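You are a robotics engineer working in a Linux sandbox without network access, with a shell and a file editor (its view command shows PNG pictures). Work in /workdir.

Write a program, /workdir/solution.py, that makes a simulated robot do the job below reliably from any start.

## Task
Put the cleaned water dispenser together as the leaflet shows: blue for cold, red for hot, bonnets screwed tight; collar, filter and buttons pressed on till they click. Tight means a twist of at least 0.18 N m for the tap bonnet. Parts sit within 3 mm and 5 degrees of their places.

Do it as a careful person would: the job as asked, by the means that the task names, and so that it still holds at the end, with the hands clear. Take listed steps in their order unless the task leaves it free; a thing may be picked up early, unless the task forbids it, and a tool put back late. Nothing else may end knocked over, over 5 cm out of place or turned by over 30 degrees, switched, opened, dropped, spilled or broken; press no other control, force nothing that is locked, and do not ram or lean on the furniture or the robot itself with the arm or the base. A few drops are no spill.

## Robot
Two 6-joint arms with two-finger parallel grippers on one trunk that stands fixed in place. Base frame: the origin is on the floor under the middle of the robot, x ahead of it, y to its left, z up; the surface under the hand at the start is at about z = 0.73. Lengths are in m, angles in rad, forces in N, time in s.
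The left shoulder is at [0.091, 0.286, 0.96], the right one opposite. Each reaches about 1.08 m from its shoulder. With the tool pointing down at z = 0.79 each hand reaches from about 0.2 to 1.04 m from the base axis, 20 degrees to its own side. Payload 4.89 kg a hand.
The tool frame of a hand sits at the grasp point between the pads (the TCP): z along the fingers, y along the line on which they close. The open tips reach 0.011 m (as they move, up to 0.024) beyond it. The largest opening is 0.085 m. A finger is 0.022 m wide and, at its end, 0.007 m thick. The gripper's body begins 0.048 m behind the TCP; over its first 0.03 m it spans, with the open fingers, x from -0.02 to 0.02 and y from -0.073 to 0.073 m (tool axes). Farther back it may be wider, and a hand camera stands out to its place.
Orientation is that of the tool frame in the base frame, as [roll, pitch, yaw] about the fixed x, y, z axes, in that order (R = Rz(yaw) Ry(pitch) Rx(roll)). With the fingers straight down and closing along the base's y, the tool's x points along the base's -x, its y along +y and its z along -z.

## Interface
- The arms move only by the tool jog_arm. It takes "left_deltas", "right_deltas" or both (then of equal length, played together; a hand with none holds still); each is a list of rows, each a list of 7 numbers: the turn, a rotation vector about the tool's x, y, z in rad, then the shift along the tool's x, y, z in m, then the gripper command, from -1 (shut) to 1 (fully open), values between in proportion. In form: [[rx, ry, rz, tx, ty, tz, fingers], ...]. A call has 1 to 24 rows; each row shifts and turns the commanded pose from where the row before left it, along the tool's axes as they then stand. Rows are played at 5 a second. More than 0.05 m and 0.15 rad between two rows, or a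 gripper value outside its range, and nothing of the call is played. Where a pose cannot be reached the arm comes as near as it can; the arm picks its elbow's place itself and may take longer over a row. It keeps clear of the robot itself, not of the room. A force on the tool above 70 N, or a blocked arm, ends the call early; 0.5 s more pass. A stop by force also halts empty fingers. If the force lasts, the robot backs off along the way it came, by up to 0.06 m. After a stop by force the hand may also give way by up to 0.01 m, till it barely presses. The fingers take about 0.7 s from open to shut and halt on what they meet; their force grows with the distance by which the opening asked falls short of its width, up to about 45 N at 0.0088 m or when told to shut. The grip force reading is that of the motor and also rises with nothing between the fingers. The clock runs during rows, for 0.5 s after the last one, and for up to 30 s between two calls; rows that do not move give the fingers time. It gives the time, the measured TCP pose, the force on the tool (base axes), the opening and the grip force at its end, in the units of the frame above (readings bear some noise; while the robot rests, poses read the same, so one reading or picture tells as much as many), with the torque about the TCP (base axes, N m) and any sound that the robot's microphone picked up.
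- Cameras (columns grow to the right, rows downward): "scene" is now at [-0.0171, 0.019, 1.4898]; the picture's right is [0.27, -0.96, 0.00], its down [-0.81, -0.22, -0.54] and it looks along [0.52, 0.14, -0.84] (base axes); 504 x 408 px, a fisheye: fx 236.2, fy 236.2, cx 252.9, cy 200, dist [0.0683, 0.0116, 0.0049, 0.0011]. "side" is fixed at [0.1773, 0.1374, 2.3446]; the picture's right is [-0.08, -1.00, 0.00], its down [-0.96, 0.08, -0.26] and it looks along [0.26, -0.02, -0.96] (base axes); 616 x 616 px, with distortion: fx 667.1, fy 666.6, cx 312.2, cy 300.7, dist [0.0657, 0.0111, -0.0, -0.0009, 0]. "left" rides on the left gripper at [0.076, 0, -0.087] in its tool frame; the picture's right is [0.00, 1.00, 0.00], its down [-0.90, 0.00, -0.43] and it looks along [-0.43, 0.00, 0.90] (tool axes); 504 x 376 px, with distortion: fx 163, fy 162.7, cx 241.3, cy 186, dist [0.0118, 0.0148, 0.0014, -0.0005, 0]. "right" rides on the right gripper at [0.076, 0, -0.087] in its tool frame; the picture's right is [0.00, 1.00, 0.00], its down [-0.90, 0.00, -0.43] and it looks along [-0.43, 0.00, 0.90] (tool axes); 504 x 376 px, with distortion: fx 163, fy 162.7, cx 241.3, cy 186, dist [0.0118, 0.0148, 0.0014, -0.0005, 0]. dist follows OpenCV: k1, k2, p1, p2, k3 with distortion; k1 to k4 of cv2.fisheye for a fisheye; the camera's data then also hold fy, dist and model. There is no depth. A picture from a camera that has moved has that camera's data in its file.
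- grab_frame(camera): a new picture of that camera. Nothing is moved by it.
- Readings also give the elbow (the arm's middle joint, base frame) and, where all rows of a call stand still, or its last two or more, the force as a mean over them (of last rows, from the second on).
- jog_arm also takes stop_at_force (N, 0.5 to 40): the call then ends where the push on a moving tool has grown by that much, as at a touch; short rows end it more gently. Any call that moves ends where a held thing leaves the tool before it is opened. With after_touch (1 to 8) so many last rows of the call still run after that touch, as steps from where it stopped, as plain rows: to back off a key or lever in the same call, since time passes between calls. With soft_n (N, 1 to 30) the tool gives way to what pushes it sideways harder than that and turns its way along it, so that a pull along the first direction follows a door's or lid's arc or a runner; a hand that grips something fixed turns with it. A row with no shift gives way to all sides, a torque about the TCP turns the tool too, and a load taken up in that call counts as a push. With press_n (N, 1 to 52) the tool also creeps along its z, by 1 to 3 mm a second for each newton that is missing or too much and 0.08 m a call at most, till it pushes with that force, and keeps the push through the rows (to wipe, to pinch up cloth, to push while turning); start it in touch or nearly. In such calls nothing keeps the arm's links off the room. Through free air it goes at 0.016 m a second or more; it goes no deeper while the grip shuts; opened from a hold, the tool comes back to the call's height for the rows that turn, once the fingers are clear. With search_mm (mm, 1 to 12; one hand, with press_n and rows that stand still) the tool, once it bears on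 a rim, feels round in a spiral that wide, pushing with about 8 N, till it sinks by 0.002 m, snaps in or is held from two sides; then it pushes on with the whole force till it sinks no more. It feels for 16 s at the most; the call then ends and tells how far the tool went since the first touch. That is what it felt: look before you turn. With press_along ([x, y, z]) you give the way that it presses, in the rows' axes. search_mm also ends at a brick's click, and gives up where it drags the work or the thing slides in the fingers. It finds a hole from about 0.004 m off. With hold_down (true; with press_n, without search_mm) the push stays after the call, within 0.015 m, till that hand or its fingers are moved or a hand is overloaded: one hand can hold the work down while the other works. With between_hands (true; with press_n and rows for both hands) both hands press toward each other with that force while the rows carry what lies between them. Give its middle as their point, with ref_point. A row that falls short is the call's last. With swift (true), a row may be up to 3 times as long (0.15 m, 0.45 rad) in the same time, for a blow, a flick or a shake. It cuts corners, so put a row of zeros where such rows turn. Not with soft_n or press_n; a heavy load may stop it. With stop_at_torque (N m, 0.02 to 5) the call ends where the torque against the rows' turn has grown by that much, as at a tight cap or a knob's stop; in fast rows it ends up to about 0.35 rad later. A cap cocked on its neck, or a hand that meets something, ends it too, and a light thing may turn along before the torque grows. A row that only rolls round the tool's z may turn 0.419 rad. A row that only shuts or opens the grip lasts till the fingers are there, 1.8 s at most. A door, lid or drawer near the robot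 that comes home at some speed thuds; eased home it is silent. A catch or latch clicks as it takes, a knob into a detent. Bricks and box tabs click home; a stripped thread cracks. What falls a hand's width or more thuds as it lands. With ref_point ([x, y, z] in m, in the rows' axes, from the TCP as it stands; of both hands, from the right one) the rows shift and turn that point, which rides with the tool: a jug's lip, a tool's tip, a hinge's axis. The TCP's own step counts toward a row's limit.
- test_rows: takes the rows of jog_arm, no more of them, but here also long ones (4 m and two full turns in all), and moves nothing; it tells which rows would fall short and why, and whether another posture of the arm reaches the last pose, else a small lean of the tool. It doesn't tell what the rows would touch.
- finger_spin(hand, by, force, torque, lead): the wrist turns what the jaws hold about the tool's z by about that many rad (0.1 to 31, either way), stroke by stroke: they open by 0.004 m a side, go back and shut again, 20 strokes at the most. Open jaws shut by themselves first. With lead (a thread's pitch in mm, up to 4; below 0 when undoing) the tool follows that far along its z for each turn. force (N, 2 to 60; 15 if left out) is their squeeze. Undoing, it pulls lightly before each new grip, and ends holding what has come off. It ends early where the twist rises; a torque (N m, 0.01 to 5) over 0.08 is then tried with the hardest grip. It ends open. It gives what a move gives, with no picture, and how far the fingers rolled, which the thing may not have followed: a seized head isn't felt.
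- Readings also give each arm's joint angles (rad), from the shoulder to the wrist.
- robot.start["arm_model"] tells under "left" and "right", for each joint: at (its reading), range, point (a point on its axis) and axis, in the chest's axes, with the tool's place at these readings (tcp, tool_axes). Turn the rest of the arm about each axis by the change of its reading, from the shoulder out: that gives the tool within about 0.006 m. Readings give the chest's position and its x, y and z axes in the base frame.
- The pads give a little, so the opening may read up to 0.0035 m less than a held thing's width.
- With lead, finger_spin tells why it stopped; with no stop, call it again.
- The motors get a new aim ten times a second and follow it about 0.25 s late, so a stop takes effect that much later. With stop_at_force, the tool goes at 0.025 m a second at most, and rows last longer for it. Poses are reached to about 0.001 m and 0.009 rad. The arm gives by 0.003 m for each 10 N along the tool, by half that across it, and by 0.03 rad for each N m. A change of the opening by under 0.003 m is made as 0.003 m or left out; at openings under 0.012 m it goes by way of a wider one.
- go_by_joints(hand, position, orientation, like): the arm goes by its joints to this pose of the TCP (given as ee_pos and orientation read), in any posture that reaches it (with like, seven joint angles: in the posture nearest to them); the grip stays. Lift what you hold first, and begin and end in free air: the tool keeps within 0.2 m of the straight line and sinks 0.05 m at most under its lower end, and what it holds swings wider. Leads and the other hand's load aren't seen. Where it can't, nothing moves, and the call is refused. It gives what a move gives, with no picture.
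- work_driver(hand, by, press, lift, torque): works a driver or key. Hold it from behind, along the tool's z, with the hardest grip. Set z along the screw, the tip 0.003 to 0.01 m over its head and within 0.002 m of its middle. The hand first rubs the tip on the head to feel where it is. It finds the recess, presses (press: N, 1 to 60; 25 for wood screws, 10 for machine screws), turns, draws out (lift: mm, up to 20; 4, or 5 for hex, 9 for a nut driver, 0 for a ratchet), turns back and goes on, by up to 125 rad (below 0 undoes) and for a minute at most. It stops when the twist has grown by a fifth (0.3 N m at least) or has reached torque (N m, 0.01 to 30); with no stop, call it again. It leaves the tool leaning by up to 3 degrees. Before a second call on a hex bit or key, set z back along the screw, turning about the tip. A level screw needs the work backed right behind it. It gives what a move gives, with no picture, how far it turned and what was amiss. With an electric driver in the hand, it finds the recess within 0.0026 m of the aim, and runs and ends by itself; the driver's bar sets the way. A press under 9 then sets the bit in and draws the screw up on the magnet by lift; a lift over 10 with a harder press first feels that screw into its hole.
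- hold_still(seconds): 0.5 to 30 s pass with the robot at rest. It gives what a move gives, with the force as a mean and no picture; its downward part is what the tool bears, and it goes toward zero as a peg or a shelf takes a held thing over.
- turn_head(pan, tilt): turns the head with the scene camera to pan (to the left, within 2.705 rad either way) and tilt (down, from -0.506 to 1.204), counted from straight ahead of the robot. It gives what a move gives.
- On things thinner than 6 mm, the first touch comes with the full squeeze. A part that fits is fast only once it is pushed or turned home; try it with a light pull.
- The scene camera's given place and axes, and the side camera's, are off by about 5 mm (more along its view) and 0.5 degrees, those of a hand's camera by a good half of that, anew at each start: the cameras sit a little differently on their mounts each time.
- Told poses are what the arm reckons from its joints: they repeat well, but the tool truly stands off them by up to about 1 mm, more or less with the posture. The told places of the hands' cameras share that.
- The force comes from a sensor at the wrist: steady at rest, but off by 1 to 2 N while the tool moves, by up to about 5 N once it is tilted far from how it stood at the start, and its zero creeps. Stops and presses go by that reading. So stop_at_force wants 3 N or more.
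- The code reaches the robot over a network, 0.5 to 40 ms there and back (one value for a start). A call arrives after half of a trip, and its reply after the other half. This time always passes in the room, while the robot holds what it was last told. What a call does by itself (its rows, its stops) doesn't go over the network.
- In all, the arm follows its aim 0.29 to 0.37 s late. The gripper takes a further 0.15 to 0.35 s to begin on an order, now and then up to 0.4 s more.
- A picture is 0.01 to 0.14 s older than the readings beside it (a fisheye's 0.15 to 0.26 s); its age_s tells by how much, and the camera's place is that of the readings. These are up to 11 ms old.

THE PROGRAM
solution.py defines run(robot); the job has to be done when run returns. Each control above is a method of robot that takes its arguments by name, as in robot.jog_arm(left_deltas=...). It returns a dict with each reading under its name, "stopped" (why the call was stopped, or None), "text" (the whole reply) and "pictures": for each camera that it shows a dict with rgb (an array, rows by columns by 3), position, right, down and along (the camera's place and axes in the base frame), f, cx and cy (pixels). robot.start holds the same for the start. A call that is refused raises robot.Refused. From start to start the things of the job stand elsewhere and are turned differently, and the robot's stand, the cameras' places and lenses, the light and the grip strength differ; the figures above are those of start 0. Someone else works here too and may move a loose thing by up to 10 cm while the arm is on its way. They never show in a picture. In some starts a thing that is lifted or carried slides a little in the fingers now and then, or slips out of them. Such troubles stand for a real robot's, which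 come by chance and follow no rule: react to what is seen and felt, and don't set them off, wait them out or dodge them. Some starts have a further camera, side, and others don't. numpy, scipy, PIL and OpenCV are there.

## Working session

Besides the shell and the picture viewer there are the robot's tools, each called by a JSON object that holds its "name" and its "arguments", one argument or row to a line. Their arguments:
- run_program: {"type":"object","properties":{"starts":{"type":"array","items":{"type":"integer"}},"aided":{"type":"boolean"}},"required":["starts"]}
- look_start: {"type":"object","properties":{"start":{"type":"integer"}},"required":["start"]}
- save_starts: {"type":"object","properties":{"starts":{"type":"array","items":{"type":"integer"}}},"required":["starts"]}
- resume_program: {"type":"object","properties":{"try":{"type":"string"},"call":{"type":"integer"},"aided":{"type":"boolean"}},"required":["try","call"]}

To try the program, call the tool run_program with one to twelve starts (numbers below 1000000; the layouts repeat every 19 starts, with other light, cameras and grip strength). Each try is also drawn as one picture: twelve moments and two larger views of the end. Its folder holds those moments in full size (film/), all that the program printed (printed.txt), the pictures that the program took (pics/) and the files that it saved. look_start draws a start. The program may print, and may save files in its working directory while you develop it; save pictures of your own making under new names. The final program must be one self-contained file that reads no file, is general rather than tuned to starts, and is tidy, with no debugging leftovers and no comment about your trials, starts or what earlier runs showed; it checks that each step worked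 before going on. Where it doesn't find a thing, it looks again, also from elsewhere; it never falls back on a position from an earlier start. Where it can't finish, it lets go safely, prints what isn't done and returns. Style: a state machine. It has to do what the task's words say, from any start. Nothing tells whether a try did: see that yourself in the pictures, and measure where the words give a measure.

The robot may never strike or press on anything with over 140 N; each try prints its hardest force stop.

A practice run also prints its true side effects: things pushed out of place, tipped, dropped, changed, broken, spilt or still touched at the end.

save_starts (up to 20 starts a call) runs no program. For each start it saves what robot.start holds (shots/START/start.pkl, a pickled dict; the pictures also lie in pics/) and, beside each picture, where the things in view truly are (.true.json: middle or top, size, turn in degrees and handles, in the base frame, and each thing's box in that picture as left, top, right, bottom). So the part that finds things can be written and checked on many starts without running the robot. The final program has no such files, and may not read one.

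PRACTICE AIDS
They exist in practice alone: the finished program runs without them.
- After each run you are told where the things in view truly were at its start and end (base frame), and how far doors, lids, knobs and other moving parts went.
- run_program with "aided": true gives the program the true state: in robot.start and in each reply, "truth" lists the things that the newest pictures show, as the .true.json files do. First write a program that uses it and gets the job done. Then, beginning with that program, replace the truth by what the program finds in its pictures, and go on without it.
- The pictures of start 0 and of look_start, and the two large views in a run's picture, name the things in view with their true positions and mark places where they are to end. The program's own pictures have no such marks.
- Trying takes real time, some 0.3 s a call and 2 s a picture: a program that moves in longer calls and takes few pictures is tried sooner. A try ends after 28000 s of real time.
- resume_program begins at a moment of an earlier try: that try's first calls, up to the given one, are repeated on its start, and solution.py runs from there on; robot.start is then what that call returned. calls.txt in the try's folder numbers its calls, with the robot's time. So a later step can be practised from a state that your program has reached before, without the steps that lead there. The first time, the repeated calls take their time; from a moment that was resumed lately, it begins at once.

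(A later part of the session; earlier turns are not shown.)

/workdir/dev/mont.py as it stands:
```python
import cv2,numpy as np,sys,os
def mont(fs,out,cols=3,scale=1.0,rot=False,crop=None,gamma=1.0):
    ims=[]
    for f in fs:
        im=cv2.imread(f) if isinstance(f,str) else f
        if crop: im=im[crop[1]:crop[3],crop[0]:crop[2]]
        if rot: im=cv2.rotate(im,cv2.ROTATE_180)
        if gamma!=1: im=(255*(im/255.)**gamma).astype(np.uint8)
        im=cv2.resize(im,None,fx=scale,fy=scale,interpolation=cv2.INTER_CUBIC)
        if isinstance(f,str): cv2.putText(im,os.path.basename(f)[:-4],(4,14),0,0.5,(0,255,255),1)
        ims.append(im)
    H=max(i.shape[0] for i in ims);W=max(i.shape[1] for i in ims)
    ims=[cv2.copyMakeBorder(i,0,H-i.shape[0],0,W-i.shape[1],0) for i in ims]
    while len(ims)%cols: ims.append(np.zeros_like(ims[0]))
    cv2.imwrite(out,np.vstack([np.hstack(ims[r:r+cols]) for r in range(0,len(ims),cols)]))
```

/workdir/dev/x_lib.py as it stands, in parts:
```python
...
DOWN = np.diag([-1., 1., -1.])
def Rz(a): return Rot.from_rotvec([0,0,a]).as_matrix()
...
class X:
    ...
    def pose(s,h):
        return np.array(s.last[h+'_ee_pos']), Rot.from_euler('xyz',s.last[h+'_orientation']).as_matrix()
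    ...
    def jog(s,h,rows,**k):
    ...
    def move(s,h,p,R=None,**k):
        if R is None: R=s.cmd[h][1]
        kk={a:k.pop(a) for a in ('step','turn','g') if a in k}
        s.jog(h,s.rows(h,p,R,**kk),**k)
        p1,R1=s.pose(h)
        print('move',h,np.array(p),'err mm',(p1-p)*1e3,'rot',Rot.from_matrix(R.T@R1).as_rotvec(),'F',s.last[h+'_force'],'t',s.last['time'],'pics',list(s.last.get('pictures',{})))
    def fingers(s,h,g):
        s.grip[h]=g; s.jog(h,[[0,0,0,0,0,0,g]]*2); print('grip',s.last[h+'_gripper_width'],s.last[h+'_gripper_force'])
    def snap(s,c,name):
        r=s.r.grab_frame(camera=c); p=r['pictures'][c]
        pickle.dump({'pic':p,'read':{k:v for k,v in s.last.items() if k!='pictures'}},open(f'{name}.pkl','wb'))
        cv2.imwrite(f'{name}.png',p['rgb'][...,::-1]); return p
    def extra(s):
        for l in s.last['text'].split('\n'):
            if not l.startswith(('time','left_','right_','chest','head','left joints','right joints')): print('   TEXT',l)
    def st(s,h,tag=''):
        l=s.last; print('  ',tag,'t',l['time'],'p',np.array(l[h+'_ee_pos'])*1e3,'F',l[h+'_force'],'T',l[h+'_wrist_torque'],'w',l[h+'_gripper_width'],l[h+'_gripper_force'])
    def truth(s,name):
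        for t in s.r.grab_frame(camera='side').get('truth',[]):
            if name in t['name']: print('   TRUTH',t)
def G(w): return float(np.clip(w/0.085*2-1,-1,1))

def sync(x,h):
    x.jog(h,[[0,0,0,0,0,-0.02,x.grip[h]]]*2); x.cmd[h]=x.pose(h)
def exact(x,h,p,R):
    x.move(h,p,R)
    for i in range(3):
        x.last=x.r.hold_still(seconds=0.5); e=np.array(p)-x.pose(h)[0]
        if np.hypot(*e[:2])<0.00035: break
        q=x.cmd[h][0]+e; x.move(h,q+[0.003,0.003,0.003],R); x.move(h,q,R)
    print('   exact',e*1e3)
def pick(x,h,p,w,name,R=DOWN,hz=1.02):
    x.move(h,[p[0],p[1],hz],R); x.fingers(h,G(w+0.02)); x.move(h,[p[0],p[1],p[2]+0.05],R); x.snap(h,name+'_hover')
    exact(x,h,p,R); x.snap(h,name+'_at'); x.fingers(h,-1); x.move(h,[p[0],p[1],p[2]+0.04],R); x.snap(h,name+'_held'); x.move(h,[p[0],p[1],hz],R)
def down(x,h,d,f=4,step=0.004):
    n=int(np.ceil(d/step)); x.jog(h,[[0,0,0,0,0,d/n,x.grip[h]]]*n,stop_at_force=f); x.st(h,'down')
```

```bash
cd /workdir; cat dev/x_lib.py > solution.py; cat >> solution.py <<'EOF'
def run(robot):
    x=X(robot); x.grip['right']=G(0.02)
    print(x.pose('left'),x.pose('right'), x.last['left_gripper_width'])
    T=[0.4707,0.1347]
    # filter press test with closed fingertips
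    h='right'
    x.fingers(h,-1)
    x.move(h,[0.5456,0.0277,1.03],DOWN); exact(x,h,[0.5456,0.0277,0.995],DOWN)
    down(x,h,0.015); x.truth('filter')
    for f in (30,35,40,45,50):
        x.jog(h,[[0,0,0,0,0,0,-1]]*5,press_n=f); x.st(h,f)
        if 'heard' in x.last['text']: break
    x.truth('filter'); sync(x,h)
    x.move(h,[0.5456,0.0277,1.06],DOWN)
    x.move('right',[0.5,-0.25,1.1],DOWN)
    h='left'
    pick(x,h,[0.6155,0.375,0.767],0.014,'spring',hz=1.03)
    x.move(h,[*T,1.03]); exact(x,h,[*T,0.970],DOWN); x.snap(h,'spring_over'); x.truth('spring')
    down(x,h,0.052); x.truth('spring');x.snap(h,'spring_in')
    x.fingers(h,G(0.025)); x.st(h); sync(x,h); x.truth('spring'); x.truth('valve'); x.snap(h,'spring_done')
    x.move(h,[*T,1.03],DOWN); x.snap(h,'spring_done2')
    x.move(h,[0.5,0.42,1.1],DOWN)
    h='right'
    pick(x,h,[0.5615,-0.059,0.757],0.036,'bonnet',R=Rz(np.pi/2)@DOWN,hz=1.03)
    x.move(h,[*T,1.03],DOWN); exact(x,h,[*T,0.960],DOWN); x.snap(h,'bonnet_over'); x.truth('bonnet')
    down(x,h,0.052); x.truth('bonnet');x.snap(h,'bonnet_in')
EOF
```

```text
(no output)
```

{"name": "resume_program", "arguments": {
  "try": "008_start0",
  "call": 164,
  "aided": true
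}}

```text
start 0: the program ran to its end; ended at 288 s after 98 calls; force stops 0; side effects: wd bonnet1 is still touched; picture: runs/009_start0/film.png
truly, at the start (base frame, m): tank baffle middle [0.589, 0.503, 0.756], turned -92.0 degrees; tap valve middle [0.462, -0.051, 0.759], turned -124.0 degrees; tap spring middle [0.688, 0.382, 0.742], turned 71.0 degrees; tap valve middle [0.48, 0.249, 0.759], turned 142.0 degrees; tap spring middle [0.615, 0.375, 0.742], turned 70.0 degrees; drip pan middle [0.427, 0.364, 0.742], turned -94.0 degrees; drip grille middle [0.54, -0.372, 0.741], turned 39.0 degrees; bottle collar middle [0.637, -0.22, 0.758], turned -178.0 degrees; air filter middle [0.676, -0.083, 0.743], turned -122.0 degrees; tap bonnet middle [0.784, -0.002, 0.74], turned 23.0 degrees; tap button middle [0.673, 0.274, 0.738], turned 87.0 degrees; tap bonnet middle [0.561, -0.059, 0.74], turned -161.0 degrees; tap button middle [0.47, -0.174, 0.738], turned -146.0 degrees; desk water dispenser middle [0.57, 0.1, 0.837], turned -90.0 degrees; leaflet middle [0.902, 0.471, 0.863], turned -94.0 degrees
truly, at the end (base frame, m): tap valve middle [0.471, 0.134, 0.891], turned -124.0 degrees; tap spring middle [0.688, 0.382, 0.742], turned 71.0 degrees; tap valve middle [0.48, 0.249, 0.759], turned 142.0 degrees; tap spring middle [0.471, 0.135, 0.888], turned 73.0 degrees; drip pan middle [0.427, 0.364, 0.742], turned -94.0 degrees; drip grille middle [0.54, -0.372, 0.741], turned 39.0 degrees; bottle collar middle [0.617, 0.1, 0.945], turned -178.0 degrees; air filter middle [0.545, 0.028, 0.948], turned -122.0 degrees; tap bonnet middle [0.784, -0.002, 0.74], turned 23.0 degrees; tap button middle [0.673, 0.274, 0.738], turned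 87.0 degrees; tap bonnet middle [0.472, 0.135, 0.905], turned 108.0 degrees; tap button middle [0.47, -0.174, 0.738], turned -146.0 degrees; desk water dispenser middle [0.57, 0.1, 0.837], turned -90.0 degrees
F [-0.1, -0.4, -0.1] t 265.9 pics []
move right [ 0.5633 -0.06    0.757 ] err mm [-1.8  0.4  0.1] rot [-0.0016  0.004  -0.0038] F [0.3, -0.3, 0.1] t 266.8 pics []
   exact [ 0.2 -0.5  0. ]
grip 0.0353 45.1
move right [ 0.5615 -0.059   0.797 ] err mm [-1.7  1.  -0.5] rot [-0.0016  0.004  -0.0038] F [0.1, -0.5, -0.3] t 269.6 pics []
move right [ 0.5615 -0.059   1.03  ] err mm [-1.   1.3  0.5] rot [-0.0016  0.004  -0.0038] F [0.2, -0.7, -0.1] t 271.6 pics []
move right [0.4707 0.1347 1.03  ] err mm [-0.8  0.8 -0.5] rot [ 0.0016  0.005  -0.0016] F [0.3, -0.9, -0.2] t 275.1 pics []
move right [0.4707 0.1347 0.96  ] err mm [-1.   1.   0.4] rot [ 0.0016  0.003  -0.0036] F [0.1, -0.2, 0.3] t 276.2 pics []
move right [0.4747 0.1368 0.9627] err mm [-1.7  0.9 -0.6] rot [ 0.0016  0.005  -0.0036] F [0.4, -0.6, -0.3] t 278.1 pics []
move right [0.4717 0.1338 0.9597] err mm [-1.8  1.2  0.1] rot [ 0.0016  0.003  -0.0036] F [0.3, -0.3, -0.2] t 279.0 pics []
move right [0.4756 0.1365 0.9628] err mm [-1.4  0.8  0.1] rot [ 0.0016  0.005  -0.0036] F [-0.2, -0.8, -0.2] t 280.9 pics []
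move right [0.4726 0.1335 0.9598] err mm [-1.6  0.8 -0.1] rot [ 0.0016  0.003  -0.0036] F [0.2, -0.2, 0.1] t 281.8 pics []
move right [0.4753 0.1369 0.963 ] err mm [-1.5  0.5 -0.5] rot [ 0.0016  0.005  -0.0036] F [0.7, -0.4, 0.0] t 283.7 pics []
move right [0.4723 0.1339 0.96  ] err mm [-1.3  0.9  0. ] rot [ 0.0016  0.003  -0.0036] F [0.1, -0.5, 0.1] t 284.6 pics []
   exact [-0.3  0.4  0.2]
   TRUTH {'name': 'tap bonnet', 'centre': [0.784, -0.002, 0.74], 'size': [0.036, 0.036, 0.02], 'yaw': 23.0, 'tilt': 0, 'foot_top_z': [0.73, 0.75]}
   TRUTH {'name': 'tap bonnet', 'centre': [0.472, 0.134, 0.943], 'size': [0.036, 0.036, 0.02], 'yaw': 108.0, 'tilt': 0, 'foot_top_z': [0.932, 0.953]}
   TEXT stopped in row 12 (right hand): the force on the tool changed by as much as was asked; the commanded pose now lies on the row's line, as far along as the tool got
STOP stopped in row 12 (right hand): the force on the tool changed by as much as was asked; the commanded pose now lies on the row's line, as far along as the tool got
   down t 287.6 p [471.  135.  922.2] F [-0.1, -0.5, 1.3] T [0.09, 0.0, 0.02] w 0.0353 44.9
   TRUTH {'name': 'tap bonnet', 'centre': [0.784, -0.002, 0.74], 'size': [0.036, 0.036, 0.02], 'yaw': 23.0, 'tilt': 0, 'foot_top_z': [0.73, 0.75]}
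   TRUTH {'name': 'tap bonnet', 'centre': [0.472, 0.135, 0.905], 'size': [0.036, 0.036, 0.02], 'yaw': 108.0, 'tilt': 0, 'foot_top_z': [0.895, 0.915]}
```

```bash
cd /workdir; grep -v "^move\|exact" runs/009_start0/printed.txt | cut -c1-220; tail -3 runs/009_start0/calls.txt; cd dev; python -c "
from mont import mont
d='../runs/009_start0/'
mont([d+n+'.png' for n in 'spring_at spring_held spring_over spring_in spring_done spring_done2 bonnet_held bonnet_over bonnet_in'.split()],'../tmp/a.png',3,2.2,crop=(150,130,340,330))"
```

```text
(array([0.35  , 0.5995, 1.1502]), array([[-1.    ,  0.0036, -0.    ],
       [ 0.0036,  1.    , -0.0036],
       [ 0.    , -0.0036, -1.    ]])) (array([0.4711, 0.1344, 1.0296]), array([[-1.    , -0.0016, -0.003 ],
       [-0.0016,  1.    , -0.0036],
       [ 0.003 , -0.0036, -1.    ]])) 0.0851
grip 0.0 35.8
   TEXT stopped in row 4 (right hand): the force on the tool changed by as much as was asked; the commanded pose now lies on the row's line, as far along as the tool got
STOP stopped in row 4 (right hand): the force on the tool changed by as much as was asked; the commanded pose now lies on the row's line, as far along as the tool got
   down t 199.3 p [545.8  28.2 986.9] F [0.5, -0.5, 1.3] T [0.08, 0.08, 0.01] w 0.0 34.5
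   TRUTH {'name': 'air filter', 'centre': [0.545, 0.028, 0.949], 'size': [0.024, 0.024, 0.026], 'yaw': -122.0, 'tilt': 0, 'foot_top_z': [0.936, 0.962]}
   30 t 201.0 p [545.7  28.5 986.4] F [-3.7, -3.6, 29.5] T [-0.03, 0.23, 0.02] w 0.0 34.9
   TEXT heard: snap
   35 t 202.7 p [545.4  28.5 985.6] F [-5.3, -4.5, 33.7] T [-0.11, 0.28, 0.02] w 0.0 35.0
   TRUTH {'name': 'air filter', 'centre': [0.545, 0.028, 0.948], 'size': [0.024, 0.024, 0.026], 'yaw': -122.0, 'tilt': 1, 'foot_top_z': [0.935, 0.961]}
grip 0.034 0.1
grip 0.0137 44.9
   TRUTH {'name': 'tap spring', 'centre': [0.688, 0.382, 0.742], 'size': [0.014, 0.014, 0.024], 'yaw': 71.0, 'tilt': 0, 'foot_top_z': [0.73, 0.754]}
   TRUTH {'name': 'tap spring', 'centre': [0.471, 0.135, 0.945], 'size': [0.014, 0.014, 0.024], 'yaw': 70.0, 'tilt': 0, 'foot_top_z': [0.933, 0.957]}
   TEXT stopped in row 13 (left hand): the force on the tool changed by as much as was asked; the commanded pose now lies on the row's line, as far along as the tool got
STOP stopped in row 13 (left hand): the force on the tool changed by as much as was asked; the commanded pose now lies on the row's line, as far along as the tool got
   down t 243.4 p [470.7 135.2 919.3] F [0.1, 0.3, 1.0] T [-0.07, -0.01, 0.0] w 0.0137 44.4
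   TRUTH {'name': 'tap spring', 'centre': [0.688, 0.382, 0.742], 'size': [0.014, 0.014, 0.024], 'yaw': 71.0, 'tilt': 0, 'foot_top_z': [0.73, 0.754]}
   TRUTH {'name': 'tap spring', 'centre': [0.47, 0.135, 0.895], 'size': [0.014, 0.014, 0.024], 'yaw': 70.0, 'tilt': 0, 'foot_top_z': [0.883, 0.907]}
grip 0.0248 0.1
    t 245.2 p [470.6 135.2 919.4] F [0.2, 0.5, 0.4] T [-0.09, 0.03, 0.01] w 0.0248 0.1
   TRUTH {'name': 'tap spring', 'centre': [0.688, 0.382, 0.742], 'size': [0.014, 0.014, 0.024], 'yaw': 71.0, 'tilt': 0, 'foot_top_z': [0.73, 0.754]}
   TRUTH {'name': 'tap spring', 'centre': [0.47, 0.135, 0.888], 'size': [0.014, 0.014, 0.024], 'yaw': 73.0, 'tilt': 0, 'foot_top_z': [0.876, 0.9]}
   TRUTH {'name': 'tap valve', 'centre': [0.47, 0.134, 0.891], 'size': [0.018, 0.018, 0.058], 'yaw': -124.0, 'tilt': 0, 'foot_top_z': [0.862, 0.92]}
   TRUTH {'name': 'tap valve', 'centre': [0.48, 0.249, 0.759], 'size': [0.018, 0.018, 0.058], 'yaw': 142.0, 'tilt': 0, 'foot_top_z': [0.73, 0.788]}
grip 0.0563 0.1
grip 0.0353 45.1
   TRUTH {'name': 'tap bonnet', 'centre': [0.784, -0.002, 0.74], 'size': [0.036, 0.036, 0.02], 'yaw': 23.0, 'tilt': 0, 'foot_top_z': [0.73, 0.75]}
   TRUTH {'name': 'tap bonnet', 'centre': [0.472, 0.134, 0.943], 'size': [0.036, 0.036, 0.02], 'yaw': 108.0, 'tilt': 0, 'foot_top_z': [0.932, 0.953]}
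   TEXT stopped in row 12 (right hand): the force on the tool changed by as much as was asked; the commanded pose now lies on the row's line, as far along as the tool got
STOP stopped in row 12 (right hand): the force on the tool changed by as much as was asked; the commanded pose now lies on the row's line, as far along as the tool got
   down t 287.6 p [471.  135.  922.2] F [-0.1, -0.5, 1.3] T [0.09, 0.0, 0.02] w 0.0353 44.9
   TRUTH {'name': 'tap bonnet', 'centre': [0.784, -0.002, 0.74], 'size': [0.036, 0.036, 0.02], 'yaw': 23.0, 'tilt': 0, 'foot_top_z': [0.73, 0.75]}
   TRUTH {'name': 'tap bonnet', 'centre': [0.472, 0.135, 0.905], 'size': [0.036, 0.036, 0.02], 'yaw': 108.0, 'tilt': 0, 'foot_top_z': [0.895, 0.915]}
260 287.6 s jog_arm
261 287.6 s grab_frame
262 287.6 s grab_frame
```

View /workdir/tmp/a.png

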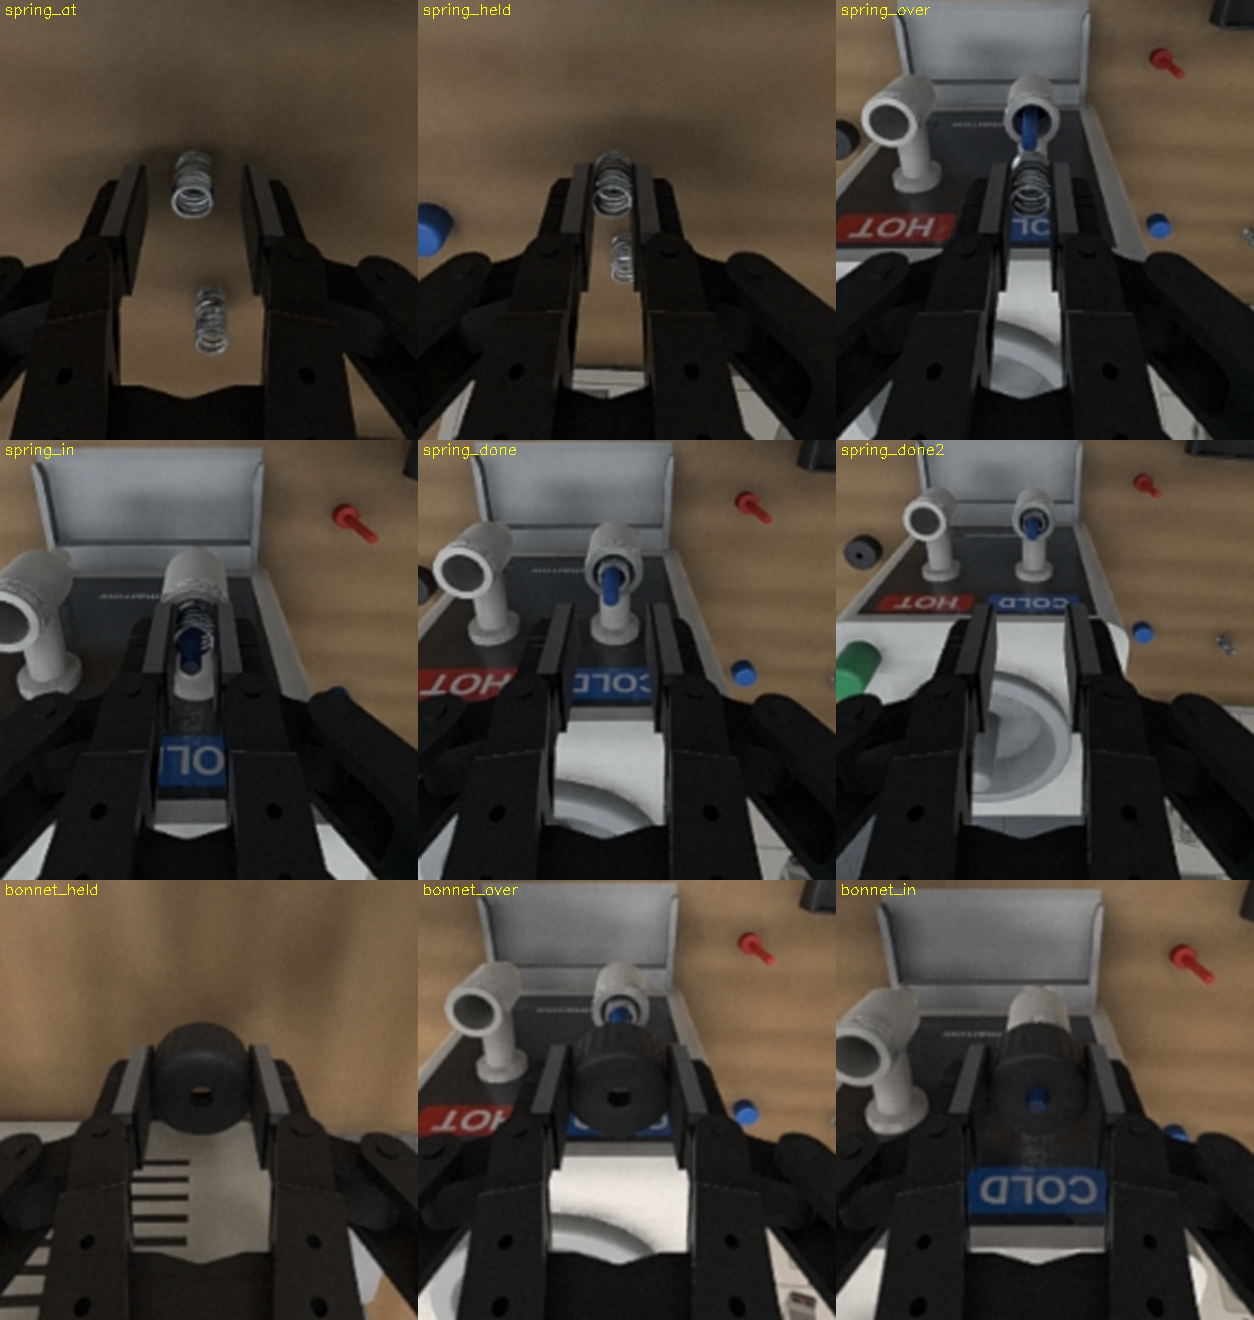

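```bash
cd /workdir; sed -i "s/if not l.startswith(('time',/if l and not l.startswith(('hardest','stops so far','time',/" dev/x_lib.py; cat dev/x_lib.py > solution.py; cat >> solution.py <<'EOF'
def tb(x):
    for t in x.r.grab_frame(camera='side').get('truth',[]):
        if ('bonnet' in t['name'] or 'dispenser' in t['name']) and t['centre'][2]>0.8: print('   TRUTH',t['name'],t['centre'],t['yaw'],t['tilt'],t['foot_top_z'])
def run(robot):
    x=X(robot); h='right'; x.grip[h]=-1
    print(x.last['text'])
    x.jog(h,[[0,0,0,0,0,0,-1]]*5,press_n=4); x.st(h,4); tb(x)
    x.jog(h,[[0,0,0,0,0,0,-1]]*5,press_n=8); x.st(h,8); tb(x)
    for i in range(4):
        x.jog(h,[[0,0,0.1,0,0,0,-1]]*4,press_n=6); x.st(h,'turn'); tb(x)
    x.snap(h,'turned')
    for i in range(3):
        x.last=robot.finger_spin(hand=h,by=6.28,force=20,torque=0.25,lead=2.0); print(x.last['text']); x.st(h,'spin'); tb(x)
        x.snap(h,f'spin{i}')
EOF
```

```text
(no output)
```

{"name": "resume_program", "arguments": {
  "try": "009_start0",
  "call": 262,
  "aided": true
}}

```text
start 0: the program ran to its end; ended at 400 s after 22 calls; force stops 0; side effects: none; picture: runs/010_start0/film.png
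truly, at the start (base frame, m): tank baffle middle [0.589, 0.503, 0.756], turned -92.0 degrees; tap valve middle [0.462, -0.051, 0.759], turned -124.0 degrees; tap spring middle [0.688, 0.382, 0.742], turned 71.0 degrees; tap valve middle [0.48, 0.249, 0.759], turned 142.0 degrees; tap spring middle [0.615, 0.375, 0.742], turned 70.0 degrees; drip pan middle [0.427, 0.364, 0.742], turned -94.0 degrees; drip grille middle [0.54, -0.372, 0.741], turned 39.0 degrees; bottle collar middle [0.637, -0.22, 0.758], turned -178.0 degrees; air filter middle [0.676, -0.083, 0.743], turned -122.0 degrees; tap bonnet middle [0.784, -0.002, 0.74], turned 23.0 degrees; tap button middle [0.673, 0.274, 0.738], turned 87.0 degrees; tap bonnet middle [0.561, -0.059, 0.74], turned -161.0 degrees; tap button middle [0.47, -0.174, 0.738], turned -146.0 degrees; desk water dispenser middle [0.57, 0.1, 0.837], turned -90.0 degrees; leaflet middle [0.902, 0.471, 0.863], turned -94.0 degrees
truly, at the end (base frame, m): tap valve middle [0.47, 0.134, 0.891], turned -124.0 degrees; tap spring middle [0.688, 0.382, 0.742], turned 71.0 degrees; tap valve middle [0.48, 0.249, 0.759], turned 142.0 degrees; tap spring middle [0.47, 0.134, 0.888], turned 73.0 degrees; drip pan middle [0.427, 0.364, 0.742], turned -94.0 degrees; drip grille middle [0.54, -0.372, 0.741], turned 39.0 degrees; bottle collar middle [0.617, 0.1, 0.945], turned -178.0 degrees; air filter middle [0.545, 0.028, 0.948], turned -122.0 degrees; tap bonnet middle [0.784, -0.002, 0.74], turned 23.0 degrees; tap button middle [0.673, 0.274, 0.738], turned 87.0 degrees; tap bonnet middle [0.47, 0.134, 0.895], turned 42.0 degrees; tap button middle [0.47, -0.174, 0.738], turned -146.0 degrees; desk water dispenser middle [0.57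, 0.1, 0.837], turned -90.0 degrees
lt: [0.271, 1.0]
fingers rolled: 6.283
strokes: 3
   spin t 327.4 p [469.8 134.8 915. ] F [0.4, -0.4, 0.6] T [0.03, 0.06, 0.01] w 0.052 0.2
   TRUTH tap bonnet [0.47, 0.134, 0.898] 14.0 0 [0.887, 0.908]
   TRUTH desk water dispenser [0.57, 0.1, 0.837] -90.0 0 [0.73, 0.945]
time: 358.5
left_ee_pos: [0.499, 0.4197, 1.1014]
left_orientation: [3.14, 0.003, -3.136]
left_force: [0.1, -0.4, -0.1]
left_mean force: [0.13, -0.17, 0.08]
left_wrist_torque: [0.05, 0.0, -0.01]
left_gripper_width: 0.0248
left_gripper_force: 0.0
left_joint angles: [-0.309, -0.173, 0.0, 1.836, 1.665, 1.573, -0.304]
left_elbow: [-0.008, 0.391, 1.379]
right_ee_pos: [0.4696, 0.1346, 0.9135]
right_orientation: [3.133, -0.005, 1.558]
right_force: [0.2, -0.4, 0.4]
right_mean force: [0.24, -0.36, 0.4]
right_wrist_torque: [0.04, 0.03, 0.01]
right_gripper_width: 0.052
right_gripper_force: 0.0
right_joint angles: [0.74, 0.545, 0.0, 1.471, 2.028, 1.573, 2.323]
right_elbow: [0.2181, -0.266, 1.323]
chest position: [-0.0001, -0.0, 0.9599]
chest axes: [[1.0, 0.0, 0.0], [0.0, 1.0, 0.0], [0.0, 0.0, 1.0]]
head pan, tilt: [0.271, 1.0]
fingers rolled: 6.283
strokes: 3
   spin t 358.5 p [469.6 134.6 913.5] F [0.2, -0.4, 0.4] T [0.04, 0.03, 0.01] w 0.052 0.0
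   TRUTH tap bonnet [0.47, 0.134, 0.896] 14.0 0 [0.886, 0.906]
   TRUTH desk water dispenser [0.57, 0.1, 0.837] -90.0 0 [0.73, 0.945]
time: 399.5
left_ee_pos: [0.499, 0.4198, 1.1014]
left_orientation: [3.14, 0.003, -3.136]
left_force: [0.1, -0.3, 0.3]
left_mean force: [0.14, -0.25, 0.17]
left_wrist_torque: [0.04, 0.01, 0.0]
left_gripper_width: 0.0248
left_gripper_force: 0.0
left_joint angles: [-0.309, -0.175, 0.0, 1.836, 1.665, 1.573, -0.304]
left_elbow: [-0.008, 0.391, 1.379]
right_ee_pos: [0.4708, 0.1347, 0.9126]
right_orientation: [3.135, 0.004, 3.082]
right_force: [0.0, -0.2, -0.1]
right_mean force: [0.0, -0.35, 0.0]
right_wrist_torque: [0.01, 0.01, 0.01]
right_gripper_width: 0.052
right_gripper_force: 0.1
right_joint angles: [0.737, 0.548, 0.0, 1.47, 2.025, 1.569, 0.796]
right_elbow: [0.2192, -0.266, 1.3232]
chest position: [-0.0001, -0.0, 0.9599]
chest axes: [[1.0, 0.0, 0.0], [0.0, 1.0, 0.0], [0.0, 0.0, 1.0]]
head pan, tilt: [0.271, 1.0]
fingers rolled: 5.376
strokes: 4
stopped: the twist at the wrist rose to the torque asked for
   spin t 399.5 p [470.8 134.7 912.6] F [0.0, -0.2, -0.1] T [0.01, 0.01, 0.01] w 0.052 0.1
   TRUTH tap bonnet [0.47, 0.134, 0.895] 42.0 0 [0.884, 0.905]
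   TRUTH desk water dispenser [0.57, 0.1, 0.837] -90.0 0 [0.73, 0.945]
```

```bash
cd /workdir; grep -v "^left\|^chest\|^head\|^right_" runs/010_start0/printed.txt | cut -c1-220; cat runs/010_start0/calls.txt | tail -22; cd dev; python -c "
from mont import mont
d='../runs/010_start0/'
mont([d+n+'.png' for n in 'turned spin0 spin1 spin2'.split()],'../tmp/a.png',2,1.3)"
```

```text
taken
   4 t 289.4 p [471.  135.  922.4] F [-0.1, -0.4, 2.8] T [0.03, 0.0, 0.02] w 0.0353 45.0
   TRUTH tap bonnet [0.472, 0.135, 0.905] 108.0 1 [0.895, 0.915]
   TRUTH desk water dispenser [0.57, 0.1, 0.837] -90.0 0 [0.73, 0.945]
   8 t 291.1 p [471.1 135.2 922.4] F [-0.4, -1.2, 6.9] T [0.08, 0.08, 0.03] w 0.0353 44.4
   TRUTH tap bonnet [0.472, 0.135, 0.905] 108.0 1 [0.895, 0.915]
   TRUTH desk water dispenser [0.57, 0.1, 0.837] -90.0 0 [0.73, 0.945]
   turn t 292.6 p [469.6 135.1 921.4] F [-2.8, -0.1, 5.2] T [0.08, 0.18, 0.06] w 0.0353 45.4
   TRUTH tap bonnet [0.471, 0.134, 0.904] 85.0 0 [0.894, 0.915]
   TRUTH desk water dispenser [0.57, 0.1, 0.837] -90.0 0 [0.73, 0.945]
   turn t 294.2 p [470.1 135.2 917.7] F [-2.0, 0.3, 0.4] T [0.03, 0.09, 0.02] w 0.0347 44.5
   TRUTH tap bonnet [0.47, 0.134, 0.9] 60.0 2 [0.89, 0.911]
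   TRUTH desk water dispenser [0.57, 0.1, 0.837] -90.0 0 [0.73, 0.945]
   turn t 295.7 p [469.9 135.2 916.2] F [-4.0, 0.2, 7.2] T [0.04, 0.11, 0.02] w 0.0347 44.9
   TRUTH tap bonnet [0.47, 0.134, 0.899] 37.0 0 [0.889, 0.909]
   TRUTH desk water dispenser [0.57, 0.1, 0.837] -90.0 0 [0.73, 0.945]
   turn t 297.2 p [470.  135.2 916.1] F [-3.9, 0.7, 5.1] T [0.03, 0.06, 0.03] w 0.0347 45.0
   TRUTH tap bonnet [0.47, 0.134, 0.899] 15.0 0 [0.889, 0.909]
   TRUTH desk water dispenser [0.57, 0.1, 0.837] -90.0 0 [0.73, 0.945]
time: 327.4
fingers rolled: 6.283
strokes: 3
   spin t 327.4 p [469.8 134.8 915. ] F [0.4, -0.4, 0.6] T [0.03, 0.06, 0.01] w 0.052 0.2
   TRUTH tap bonnet [0.47, 0.134, 0.898] 14.0 0 [0.887, 0.908]
   TRUTH desk water dispenser [0.57, 0.1, 0.837] -90.0 0 [0.73, 0.945]
time: 358.5
fingers rolled: 6.283
strokes: 3
   spin t 358.5 p [469.6 134.6 913.5] F [0.2, -0.4, 0.4] T [0.04, 0.03, 0.01] w 0.052 0.0
   TRUTH tap bonnet [0.47, 0.134, 0.896] 14.0 0 [0.886, 0.906]
   TRUTH desk water dispenser [0.57, 0.1, 0.837] -90.0 0 [0.73, 0.945]
time: 399.5
fingers rolled: 5.376
strokes: 4
stopped: the twist at the wrist rose to the torque asked for
   spin t 399.5 p [470.8 134.7 912.6] F [0.0, -0.2, -0.1] T [0.01, 0.01, 0.01] w 0.052 0.1
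   TRUTH tap bonnet [0.47, 0.134, 0.895] 42.0 0 [0.884, 0.905]
   TRUTH desk water dispenser [0.57, 0.1, 0.837] -90.0 0 [0.73, 0.945]
263 289.4 s jog_arm
264 289.4 s grab_frame
265 291.1 s jog_arm
266 291.1 s grab_frame
267 292.6 s jog_arm
268 292.6 s grab_frame
269 294.2 s jog_arm
270 294.2 s grab_frame
271 295.7 s jog_arm
272 295.7 s grab_frame
273 297.2 s jog_arm
274 297.3 s grab_frame
275 297.3 s grab_frame
276 327.4 s finger_spin
277 327.4 s grab_frame
278 327.5 s grab_frame
279 358.5 s finger_spin
280 358.5 s grab_frame
281 358.5 s grab_frame
282 399.5 s finger_spin
283 399.6 s grab_frame
284 399.6 s grab_frame
```

View /workdir/tmp/a.png

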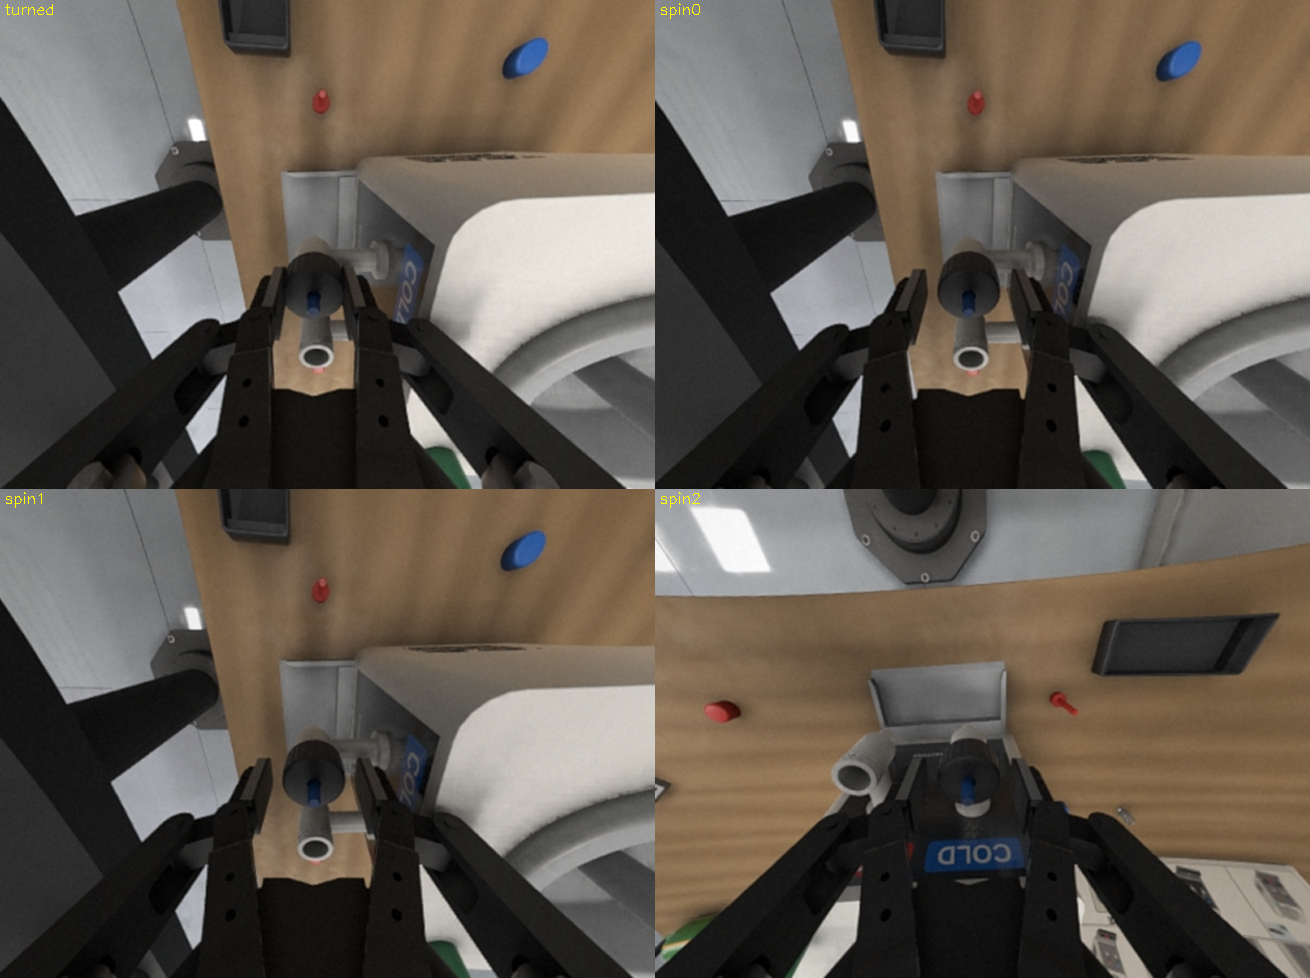

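```bash
cd /workdir; cat dev/x_lib.py > solution.py; cat >> solution.py <<'EOF'
def tb(x,n='bonnet'):
    for t in x.r.grab_frame(camera='side').get('truth',[]):
        if (n in t['name']) and t['centre'][2]>0.8: print('   TRUTH',t['name'],t['centre'],t['yaw'],t['tilt'],t['foot_top_z'])
def run(robot):
    x=X(robot); h='right'; x.grip[h]=G(0.052)
    x.jog(h,[[0,0,0,0,0,0,x.grip[h]]]*2); x.st(h)
    x.fingers(h,-1); x.st(h); tb(x)
    for i in range(25):
        x.jog(h,[[0,0,0.04,0,0,0,-1]]+[[0,0,0,0,0,0,-1]]*2); x.st(h,round(x.last[h+'_orientation'][2],3)); 
        if i%3==0: tb(x)
        if 'heard' in x.last['text']: break
    tb(x); tb(x,'dispenser')
    x.fingers(h,G(0.052)); x.st(h); tb(x)
EOF
```

```text
(no output)
```

{"name": "resume_program", "arguments": {
  "try": "010_start0",
  "call": 284,
  "aided": true
}}

```text
start 0: the program ran to its end; ended at 439 s after 41 calls; force stops 0; side effects: none; picture: runs/011_start0/film.png
truly, at the start (base frame, m): tank baffle middle [0.589, 0.503, 0.756], turned -92.0 degrees; tap valve middle [0.462, -0.051, 0.759], turned -124.0 degrees; tap spring middle [0.688, 0.382, 0.742], turned 71.0 degrees; tap valve middle [0.48, 0.249, 0.759], turned 142.0 degrees; tap spring middle [0.615, 0.375, 0.742], turned 70.0 degrees; drip pan middle [0.427, 0.364, 0.742], turned -94.0 degrees; drip grille middle [0.54, -0.372, 0.741], turned 39.0 degrees; bottle collar middle [0.637, -0.22, 0.758], turned -178.0 degrees; air filter middle [0.676, -0.083, 0.743], turned -122.0 degrees; tap bonnet middle [0.784, -0.002, 0.74], turned 23.0 degrees; tap button middle [0.673, 0.274, 0.738], turned 87.0 degrees; tap bonnet middle [0.561, -0.059, 0.74], turned -161.0 degrees; tap button middle [0.47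, -0.174, 0.738], turned -146.0 degrees; desk water dispenser middle [0.57, 0.1, 0.837], turned -90.0 degrees; leaflet middle [0.902, 0.471, 0.863], turned -94.0 degrees
truly, at the end (base frame, m): tap valve middle [0.47, 0.134, 0.891], turned -125.0 degrees; tap spring middle [0.688, 0.382, 0.742], turned 71.0 degrees; tap valve middle [0.48, 0.249, 0.759], turned 142.0 degrees; drip pan middle [0.427, 0.364, 0.742], turned -94.0 degrees; drip grille middle [0.54, -0.372, 0.741], turned 39.0 degrees; bottle collar middle [0.617, 0.1, 0.945], turned -178.0 degrees; air filter middle [0.545, 0.028, 0.948], turned -122.0 degrees; tap bonnet middle [0.784, -0.002, 0.74], turned 23.0 degrees; tap button middle [0.673, 0.274, 0.738], turned 87.0 degrees; tap bonnet middle [0.47, 0.134, 0.895], turned 7.0 degrees; tap button middle [0.47, -0.174, 0.738], turned -146.0 degrees; desk water dispenser middle [0.57, 0.1, 0.837], turned -90.0 degrees
 [470.6 134.4 913.2] F [0.4, -0.7, -0.1] T [0.38, -0.26, 0.48] w 0.0347 45.0
   TRUTH tap bonnet [0.47, 0.134, 0.895] 27.0 0 [0.884, 0.905]
   2.779 t 413.7 p [470.6 134.4 913.2] F [3.8, 2.6, -0.1] T [-0.28, 0.29, 0.55] w 0.0347 45.0
   2.738 t 415.2 p [470.6 134.3 913.1] F [2.2, 0.6, 0.0] T [0.21, -0.2, 0.51] w 0.0347 44.6
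   2.702 t 416.5 p [470.6 134.3 913.1] F [1.6, 0.0, 0.3] T [-0.55, 0.57, 0.49] w 0.0347 44.6
   TRUTH tap bonnet [0.47, 0.134, 0.895] 21.0 0 [0.884, 0.905]
   2.665 t 417.8 p [470.6 134.3 913.1] F [-0.4, -1.5, 0.5] T [0.49, -0.32, 0.59] w 0.0347 44.7
   2.621 t 419.1 p [470.6 134.2 913. ] F [3.9, 2.5, 0.1] T [-0.39, 0.27, 0.72] w 0.0353 44.7
   2.583 t 420.4 p [470.6 134.2 913. ] F [1.9, 0.6, 0.1] T [0.36, -0.29, 0.67] w 0.0353 44.6
   TRUTH tap bonnet [0.47, 0.134, 0.895] 15.0 0 [0.884, 0.905]
   2.541 t 421.7 p [470.6 134.2 912.9] F [3.7, 2.0, -0.6] T [-0.41, 0.52, 0.68] w 0.0353 44.9
   2.504 t 423.0 p [470.6 134.2 912.8] F [-2.0, -2.2, 1.6] T [0.46, -0.48, 0.72] w 0.0353 44.4
   2.464 t 424.4 p [470.6 134.1 912.7] F [-1.7, -2.8, 3.0] T [-0.07, 0.14, 0.98] w 0.0353 45.3
   TRUTH tap bonnet [0.47, 0.134, 0.895] 10.0 0 [0.884, 0.905]
   2.428 t 425.7 p [470.4 134.2 912.6] F [1.5, 0.6, -0.1] T [0.23, -0.2, 0.75] w 0.0356 45.2
   2.382 t 427.0 p [470.3 134.2 912.5] F [0.0, -0.2, 0.1] T [0.35, -0.35, 0.62] w 0.0356 44.9
   2.34 t 428.3 p [470.3 134.3 912.1] F [-1.4, -2.1, 0.3] T [0.31, -0.17, 0.67] w 0.0356 45.3
   TRUTH tap bonnet [0.47, 0.134, 0.895] 8.0 0 [0.884, 0.905]
   2.304 t 429.6 p [470.6 134.  912.1] F [-1.1, -2.5, 0.2] T [0.38, -0.29, 0.58] w 0.036 44.5
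   2.262 t 430.9 p [470.2 134.2 912.1] F [0.4, -2.6, 0.5] T [0.27, -0.19, 0.52] w 0.036 44.8
   2.218 t 432.2 p [470.4 133.9 912.1] F [1.7, -0.6, -0.2] T [0.13, -0.07, 0.63] w 0.036 45.1
   TRUTH tap bonnet [0.47, 0.134, 0.895] 7.0 0 [0.884, 0.905]
   2.175 t 433.6 p [470.1 134.3 912.1] F [1.4, -2.1, 0.0] T [-0.23, 0.36, 0.42] w 0.036 44.6
   2.138 t 434.9 p [470.3 134.  912.2] F [-1.3, -2.2, -0.2] T [0.1, -0.01, 0.49] w 0.036 45.0
   2.096 t 436.2 p [470.2 134.2 912.2] F [-5.0, -6.9, 2.0] T [-0.09, 0.11, 0.45] w 0.0356 45.1
   TRUTH tap bonnet [0.47, 0.134, 0.895] 7.0 0 [0.884, 0.905]
   TRUTH tap bonnet [0.47, 0.134, 0.895] 7.0 0 [0.884, 0.905]
   TRUTH desk water dispenser [0.57, 0.1, 0.837] -90.0 0 [0.73, 0.945]
grip 0.0527 0.1
    t 438.8 p [470.2 134.1 912.1] F [0.4, -0.3, 0.4] T [0.05, 0.05, 0.0] w 0.0527 0.1
   TRUTH tap bonnet [0.47, 0.134, 0.895] 7.0 0 [0.884, 0.905]
```

```bash
cd /workdir; cat runs/011_start0/printed.txt | cut -c1-220
```

```text
    t 400.7 p [470.7 134.6 913. ] F [0.1, -0.3, -0.2] T [0.03, 0.03, 0.01] w 0.052 0.0
grip 0.0347 44.4
    t 403.1 p [470.7 134.6 913.1] F [0.2, -0.3, 0.2] T [0.04, 0.06, -0.01] w 0.0347 44.4
   TRUTH tap bonnet [0.47, 0.134, 0.895] 42.0 0 [0.884, 0.905]
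   3.046 t 404.4 p [470.6 134.6 913.1] F [0.7, -0.6, 0.5] T [0.02, 0.11, 0.26] w 0.0347 45.4
   TRUTH tap bonnet [0.47, 0.134, 0.895] 40.0 0 [0.884, 0.905]
   3.009 t 405.8 p [470.6 134.6 913.1] F [-0.8, -2.4, 1.9] T [0.13, 0.1, 0.25] w 0.0347 44.6
   2.972 t 407.1 p [470.6 134.5 913.1] F [-0.5, -2.4, 1.3] T [0.38, -0.02, 0.3] w 0.0347 44.9
   2.929 t 408.4 p [470.6 134.5 913.1] F [0.9, 0.7, 0.2] T [0.05, -0.12, 0.26] w 0.0347 44.7
   TRUTH tap bonnet [0.47, 0.134, 0.895] 33.0 0 [0.884, 0.905]
   2.896 t 409.7 p [470.6 134.4 913.1] F [2.8, 1.4, 0.3] T [-0.05, 0.0, 0.4] w 0.0347 44.9
   2.856 t 411.0 p [470.6 134.5 913.2] F [-1.9, -2.4, 2.4] T [0.2, -0.16, 0.42] w 0.0347 44.6
   2.813 t 412.3 p [470.6 134.4 913.2] F [0.4, -0.7, -0.1] T [0.38, -0.26, 0.48] w 0.0347 45.0
   TRUTH tap bonnet [0.47, 0.134, 0.895] 27.0 0 [0.884, 0.905]
   2.779 t 413.7 p [470.6 134.4 913.2] F [3.8, 2.6, -0.1] T [-0.28, 0.29, 0.55] w 0.0347 45.0
   2.738 t 415.2 p [470.6 134.3 913.1] F [2.2, 0.6, 0.0] T [0.21, -0.2, 0.51] w 0.0347 44.6
   2.702 t 416.5 p [470.6 134.3 913.1] F [1.6, 0.0, 0.3] T [-0.55, 0.57, 0.49] w 0.0347 44.6
   TRUTH tap bonnet [0.47, 0.134, 0.895] 21.0 0 [0.884, 0.905]
   2.665 t 417.8 p [470.6 134.3 913.1] F [-0.4, -1.5, 0.5] T [0.49, -0.32, 0.59] w 0.0347 44.7
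   2.621 t 419.1 p [470.6 134.2 913. ] F [3.9, 2.5, 0.1] T [-0.39, 0.27, 0.72] w 0.0353 44.7
   2.583 t 420.4 p [470.6 134.2 913. ] F [1.9, 0.6, 0.1] T [0.36, -0.29, 0.67] w 0.0353 44.6
   TRUTH tap bonnet [0.47, 0.134, 0.895] 15.0 0 [0.884, 0.905]
   2.541 t 421.7 p [470.6 134.2 912.9] F [3.7, 2.0, -0.6] T [-0.41, 0.52, 0.68] w 0.0353 44.9
   2.504 t 423.0 p [470.6 134.2 912.8] F [-2.0, -2.2, 1.6] T [0.46, -0.48, 0.72] w 0.0353 44.4
   2.464 t 424.4 p [470.6 134.1 912.7] F [-1.7, -2.8, 3.0] T [-0.07, 0.14, 0.98] w 0.0353 45.3
   TRUTH tap bonnet [0.47, 0.134, 0.895] 10.0 0 [0.884, 0.905]
   2.428 t 425.7 p [470.4 134.2 912.6] F [1.5, 0.6, -0.1] T [0.23, -0.2, 0.75] w 0.0356 45.2
   2.382 t 427.0 p [470.3 134.2 912.5] F [0.0, -0.2, 0.1] T [0.35, -0.35, 0.62] w 0.0356 44.9
   2.34 t 428.3 p [470.3 134.3 912.1] F [-1.4, -2.1, 0.3] T [0.31, -0.17, 0.67] w 0.0356 45.3
   TRUTH tap bonnet [0.47, 0.134, 0.895] 8.0 0 [0.884, 0.905]
   2.304 t 429.6 p [470.6 134.  912.1] F [-1.1, -2.5, 0.2] T [0.38, -0.29, 0.58] w 0.036 44.5
   2.262 t 430.9 p [470.2 134.2 912.1] F [0.4, -2.6, 0.5] T [0.27, -0.19, 0.52] w 0.036 44.8
   2.218 t 432.2 p [470.4 133.9 912.1] F [1.7, -0.6, -0.2] T [0.13, -0.07, 0.63] w 0.036 45.1
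   TRUTH tap bonnet [0.47, 0.134, 0.895] 7.0 0 [0.884, 0.905]
   2.175 t 433.6 p [470.1 134.3 912.1] F [1.4, -2.1, 0.0] T [-0.23, 0.36, 0.42] w 0.036 44.6
   2.138 t 434.9 p [470.3 134.  912.2] F [-1.3, -2.2, -0.2] T [0.1, -0.01, 0.49] w 0.036 45.0
   2.096 t 436.2 p [470.2 134.2 912.2] F [-5.0, -6.9, 2.0] T [-0.09, 0.11, 0.45] w 0.0356 45.1
   TRUTH tap bonnet [0.47, 0.134, 0.895] 7.0 0 [0.884, 0.905]
   TRUTH tap bonnet [0.47, 0.134, 0.895] 7.0 0 [0.884, 0.905]
   TRUTH desk water dispenser [0.57, 0.1, 0.837] -90.0 0 [0.73, 0.945]
grip 0.0527 0.1
    t 438.8 p [470.2 134.1 912.1] F [0.4, -0.3, 0.4] T [0.05, 0.05, 0.0] w 0.0527 0.1
   TRUTH tap bonnet [0.47, 0.134, 0.895] 7.0 0 [0.884, 0.905]
```

```bash
cd /workdir; cat dev/x_lib.py > solution.py; cat >> solution.py <<'EOF'
def tb(x,n='bonnet'):
    for t in x.r.grab_frame(camera='side').get('truth',[]):
        if (n in t['name']) and t['centre'][2]>0.8: print('   TRUTH',t['name'],t['centre'],t['yaw'],t['tilt'],t['foot_top_z'])
def run(robot):
    x=X(robot); h='right'; x.grip[h]=G(0.052); x.grip['left']=G(0.0248)
    T=[0.4705,0.1345]
    x.move(h,[*T,1.03],DOWN); x.snap(h,'bonnet_done'); x.move(h,[0.5,-0.25,1.1],DOWN)
    h='left'
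    pick(x,h,[0.673,0.274,0.757],0.024,'button',R=Rz(np.pi/2)@DOWN,hz=1.05)
    x.move(h,[*T,1.05],DOWN); exact(x,h,[*T,0.965],DOWN); x.snap(h,'button_over'); tb(x,'button')
    down(x,h,0.03,step=0.002); tb(x,'button'); x.snap(h,'button_touch')
    for f in (5,10,15,20,25,30,35,40):
        x.jog(h,[[0,0,0,0,0,0,-1]]*5,press_n=f); x.st(h,f); tb(x,'button'); tb(x,'valve')
        if 'heard' in x.last['text']: break
    x.fingers(h,G(0.04)); x.st(h); sync(x,h); x.snap(h,'button_done'); tb(x,'button'); tb(x,'valve')
    x.move(h,[*T,1.03],DOWN); x.snap(h,'button_done2')
EOF
```

```text
(no output)
```

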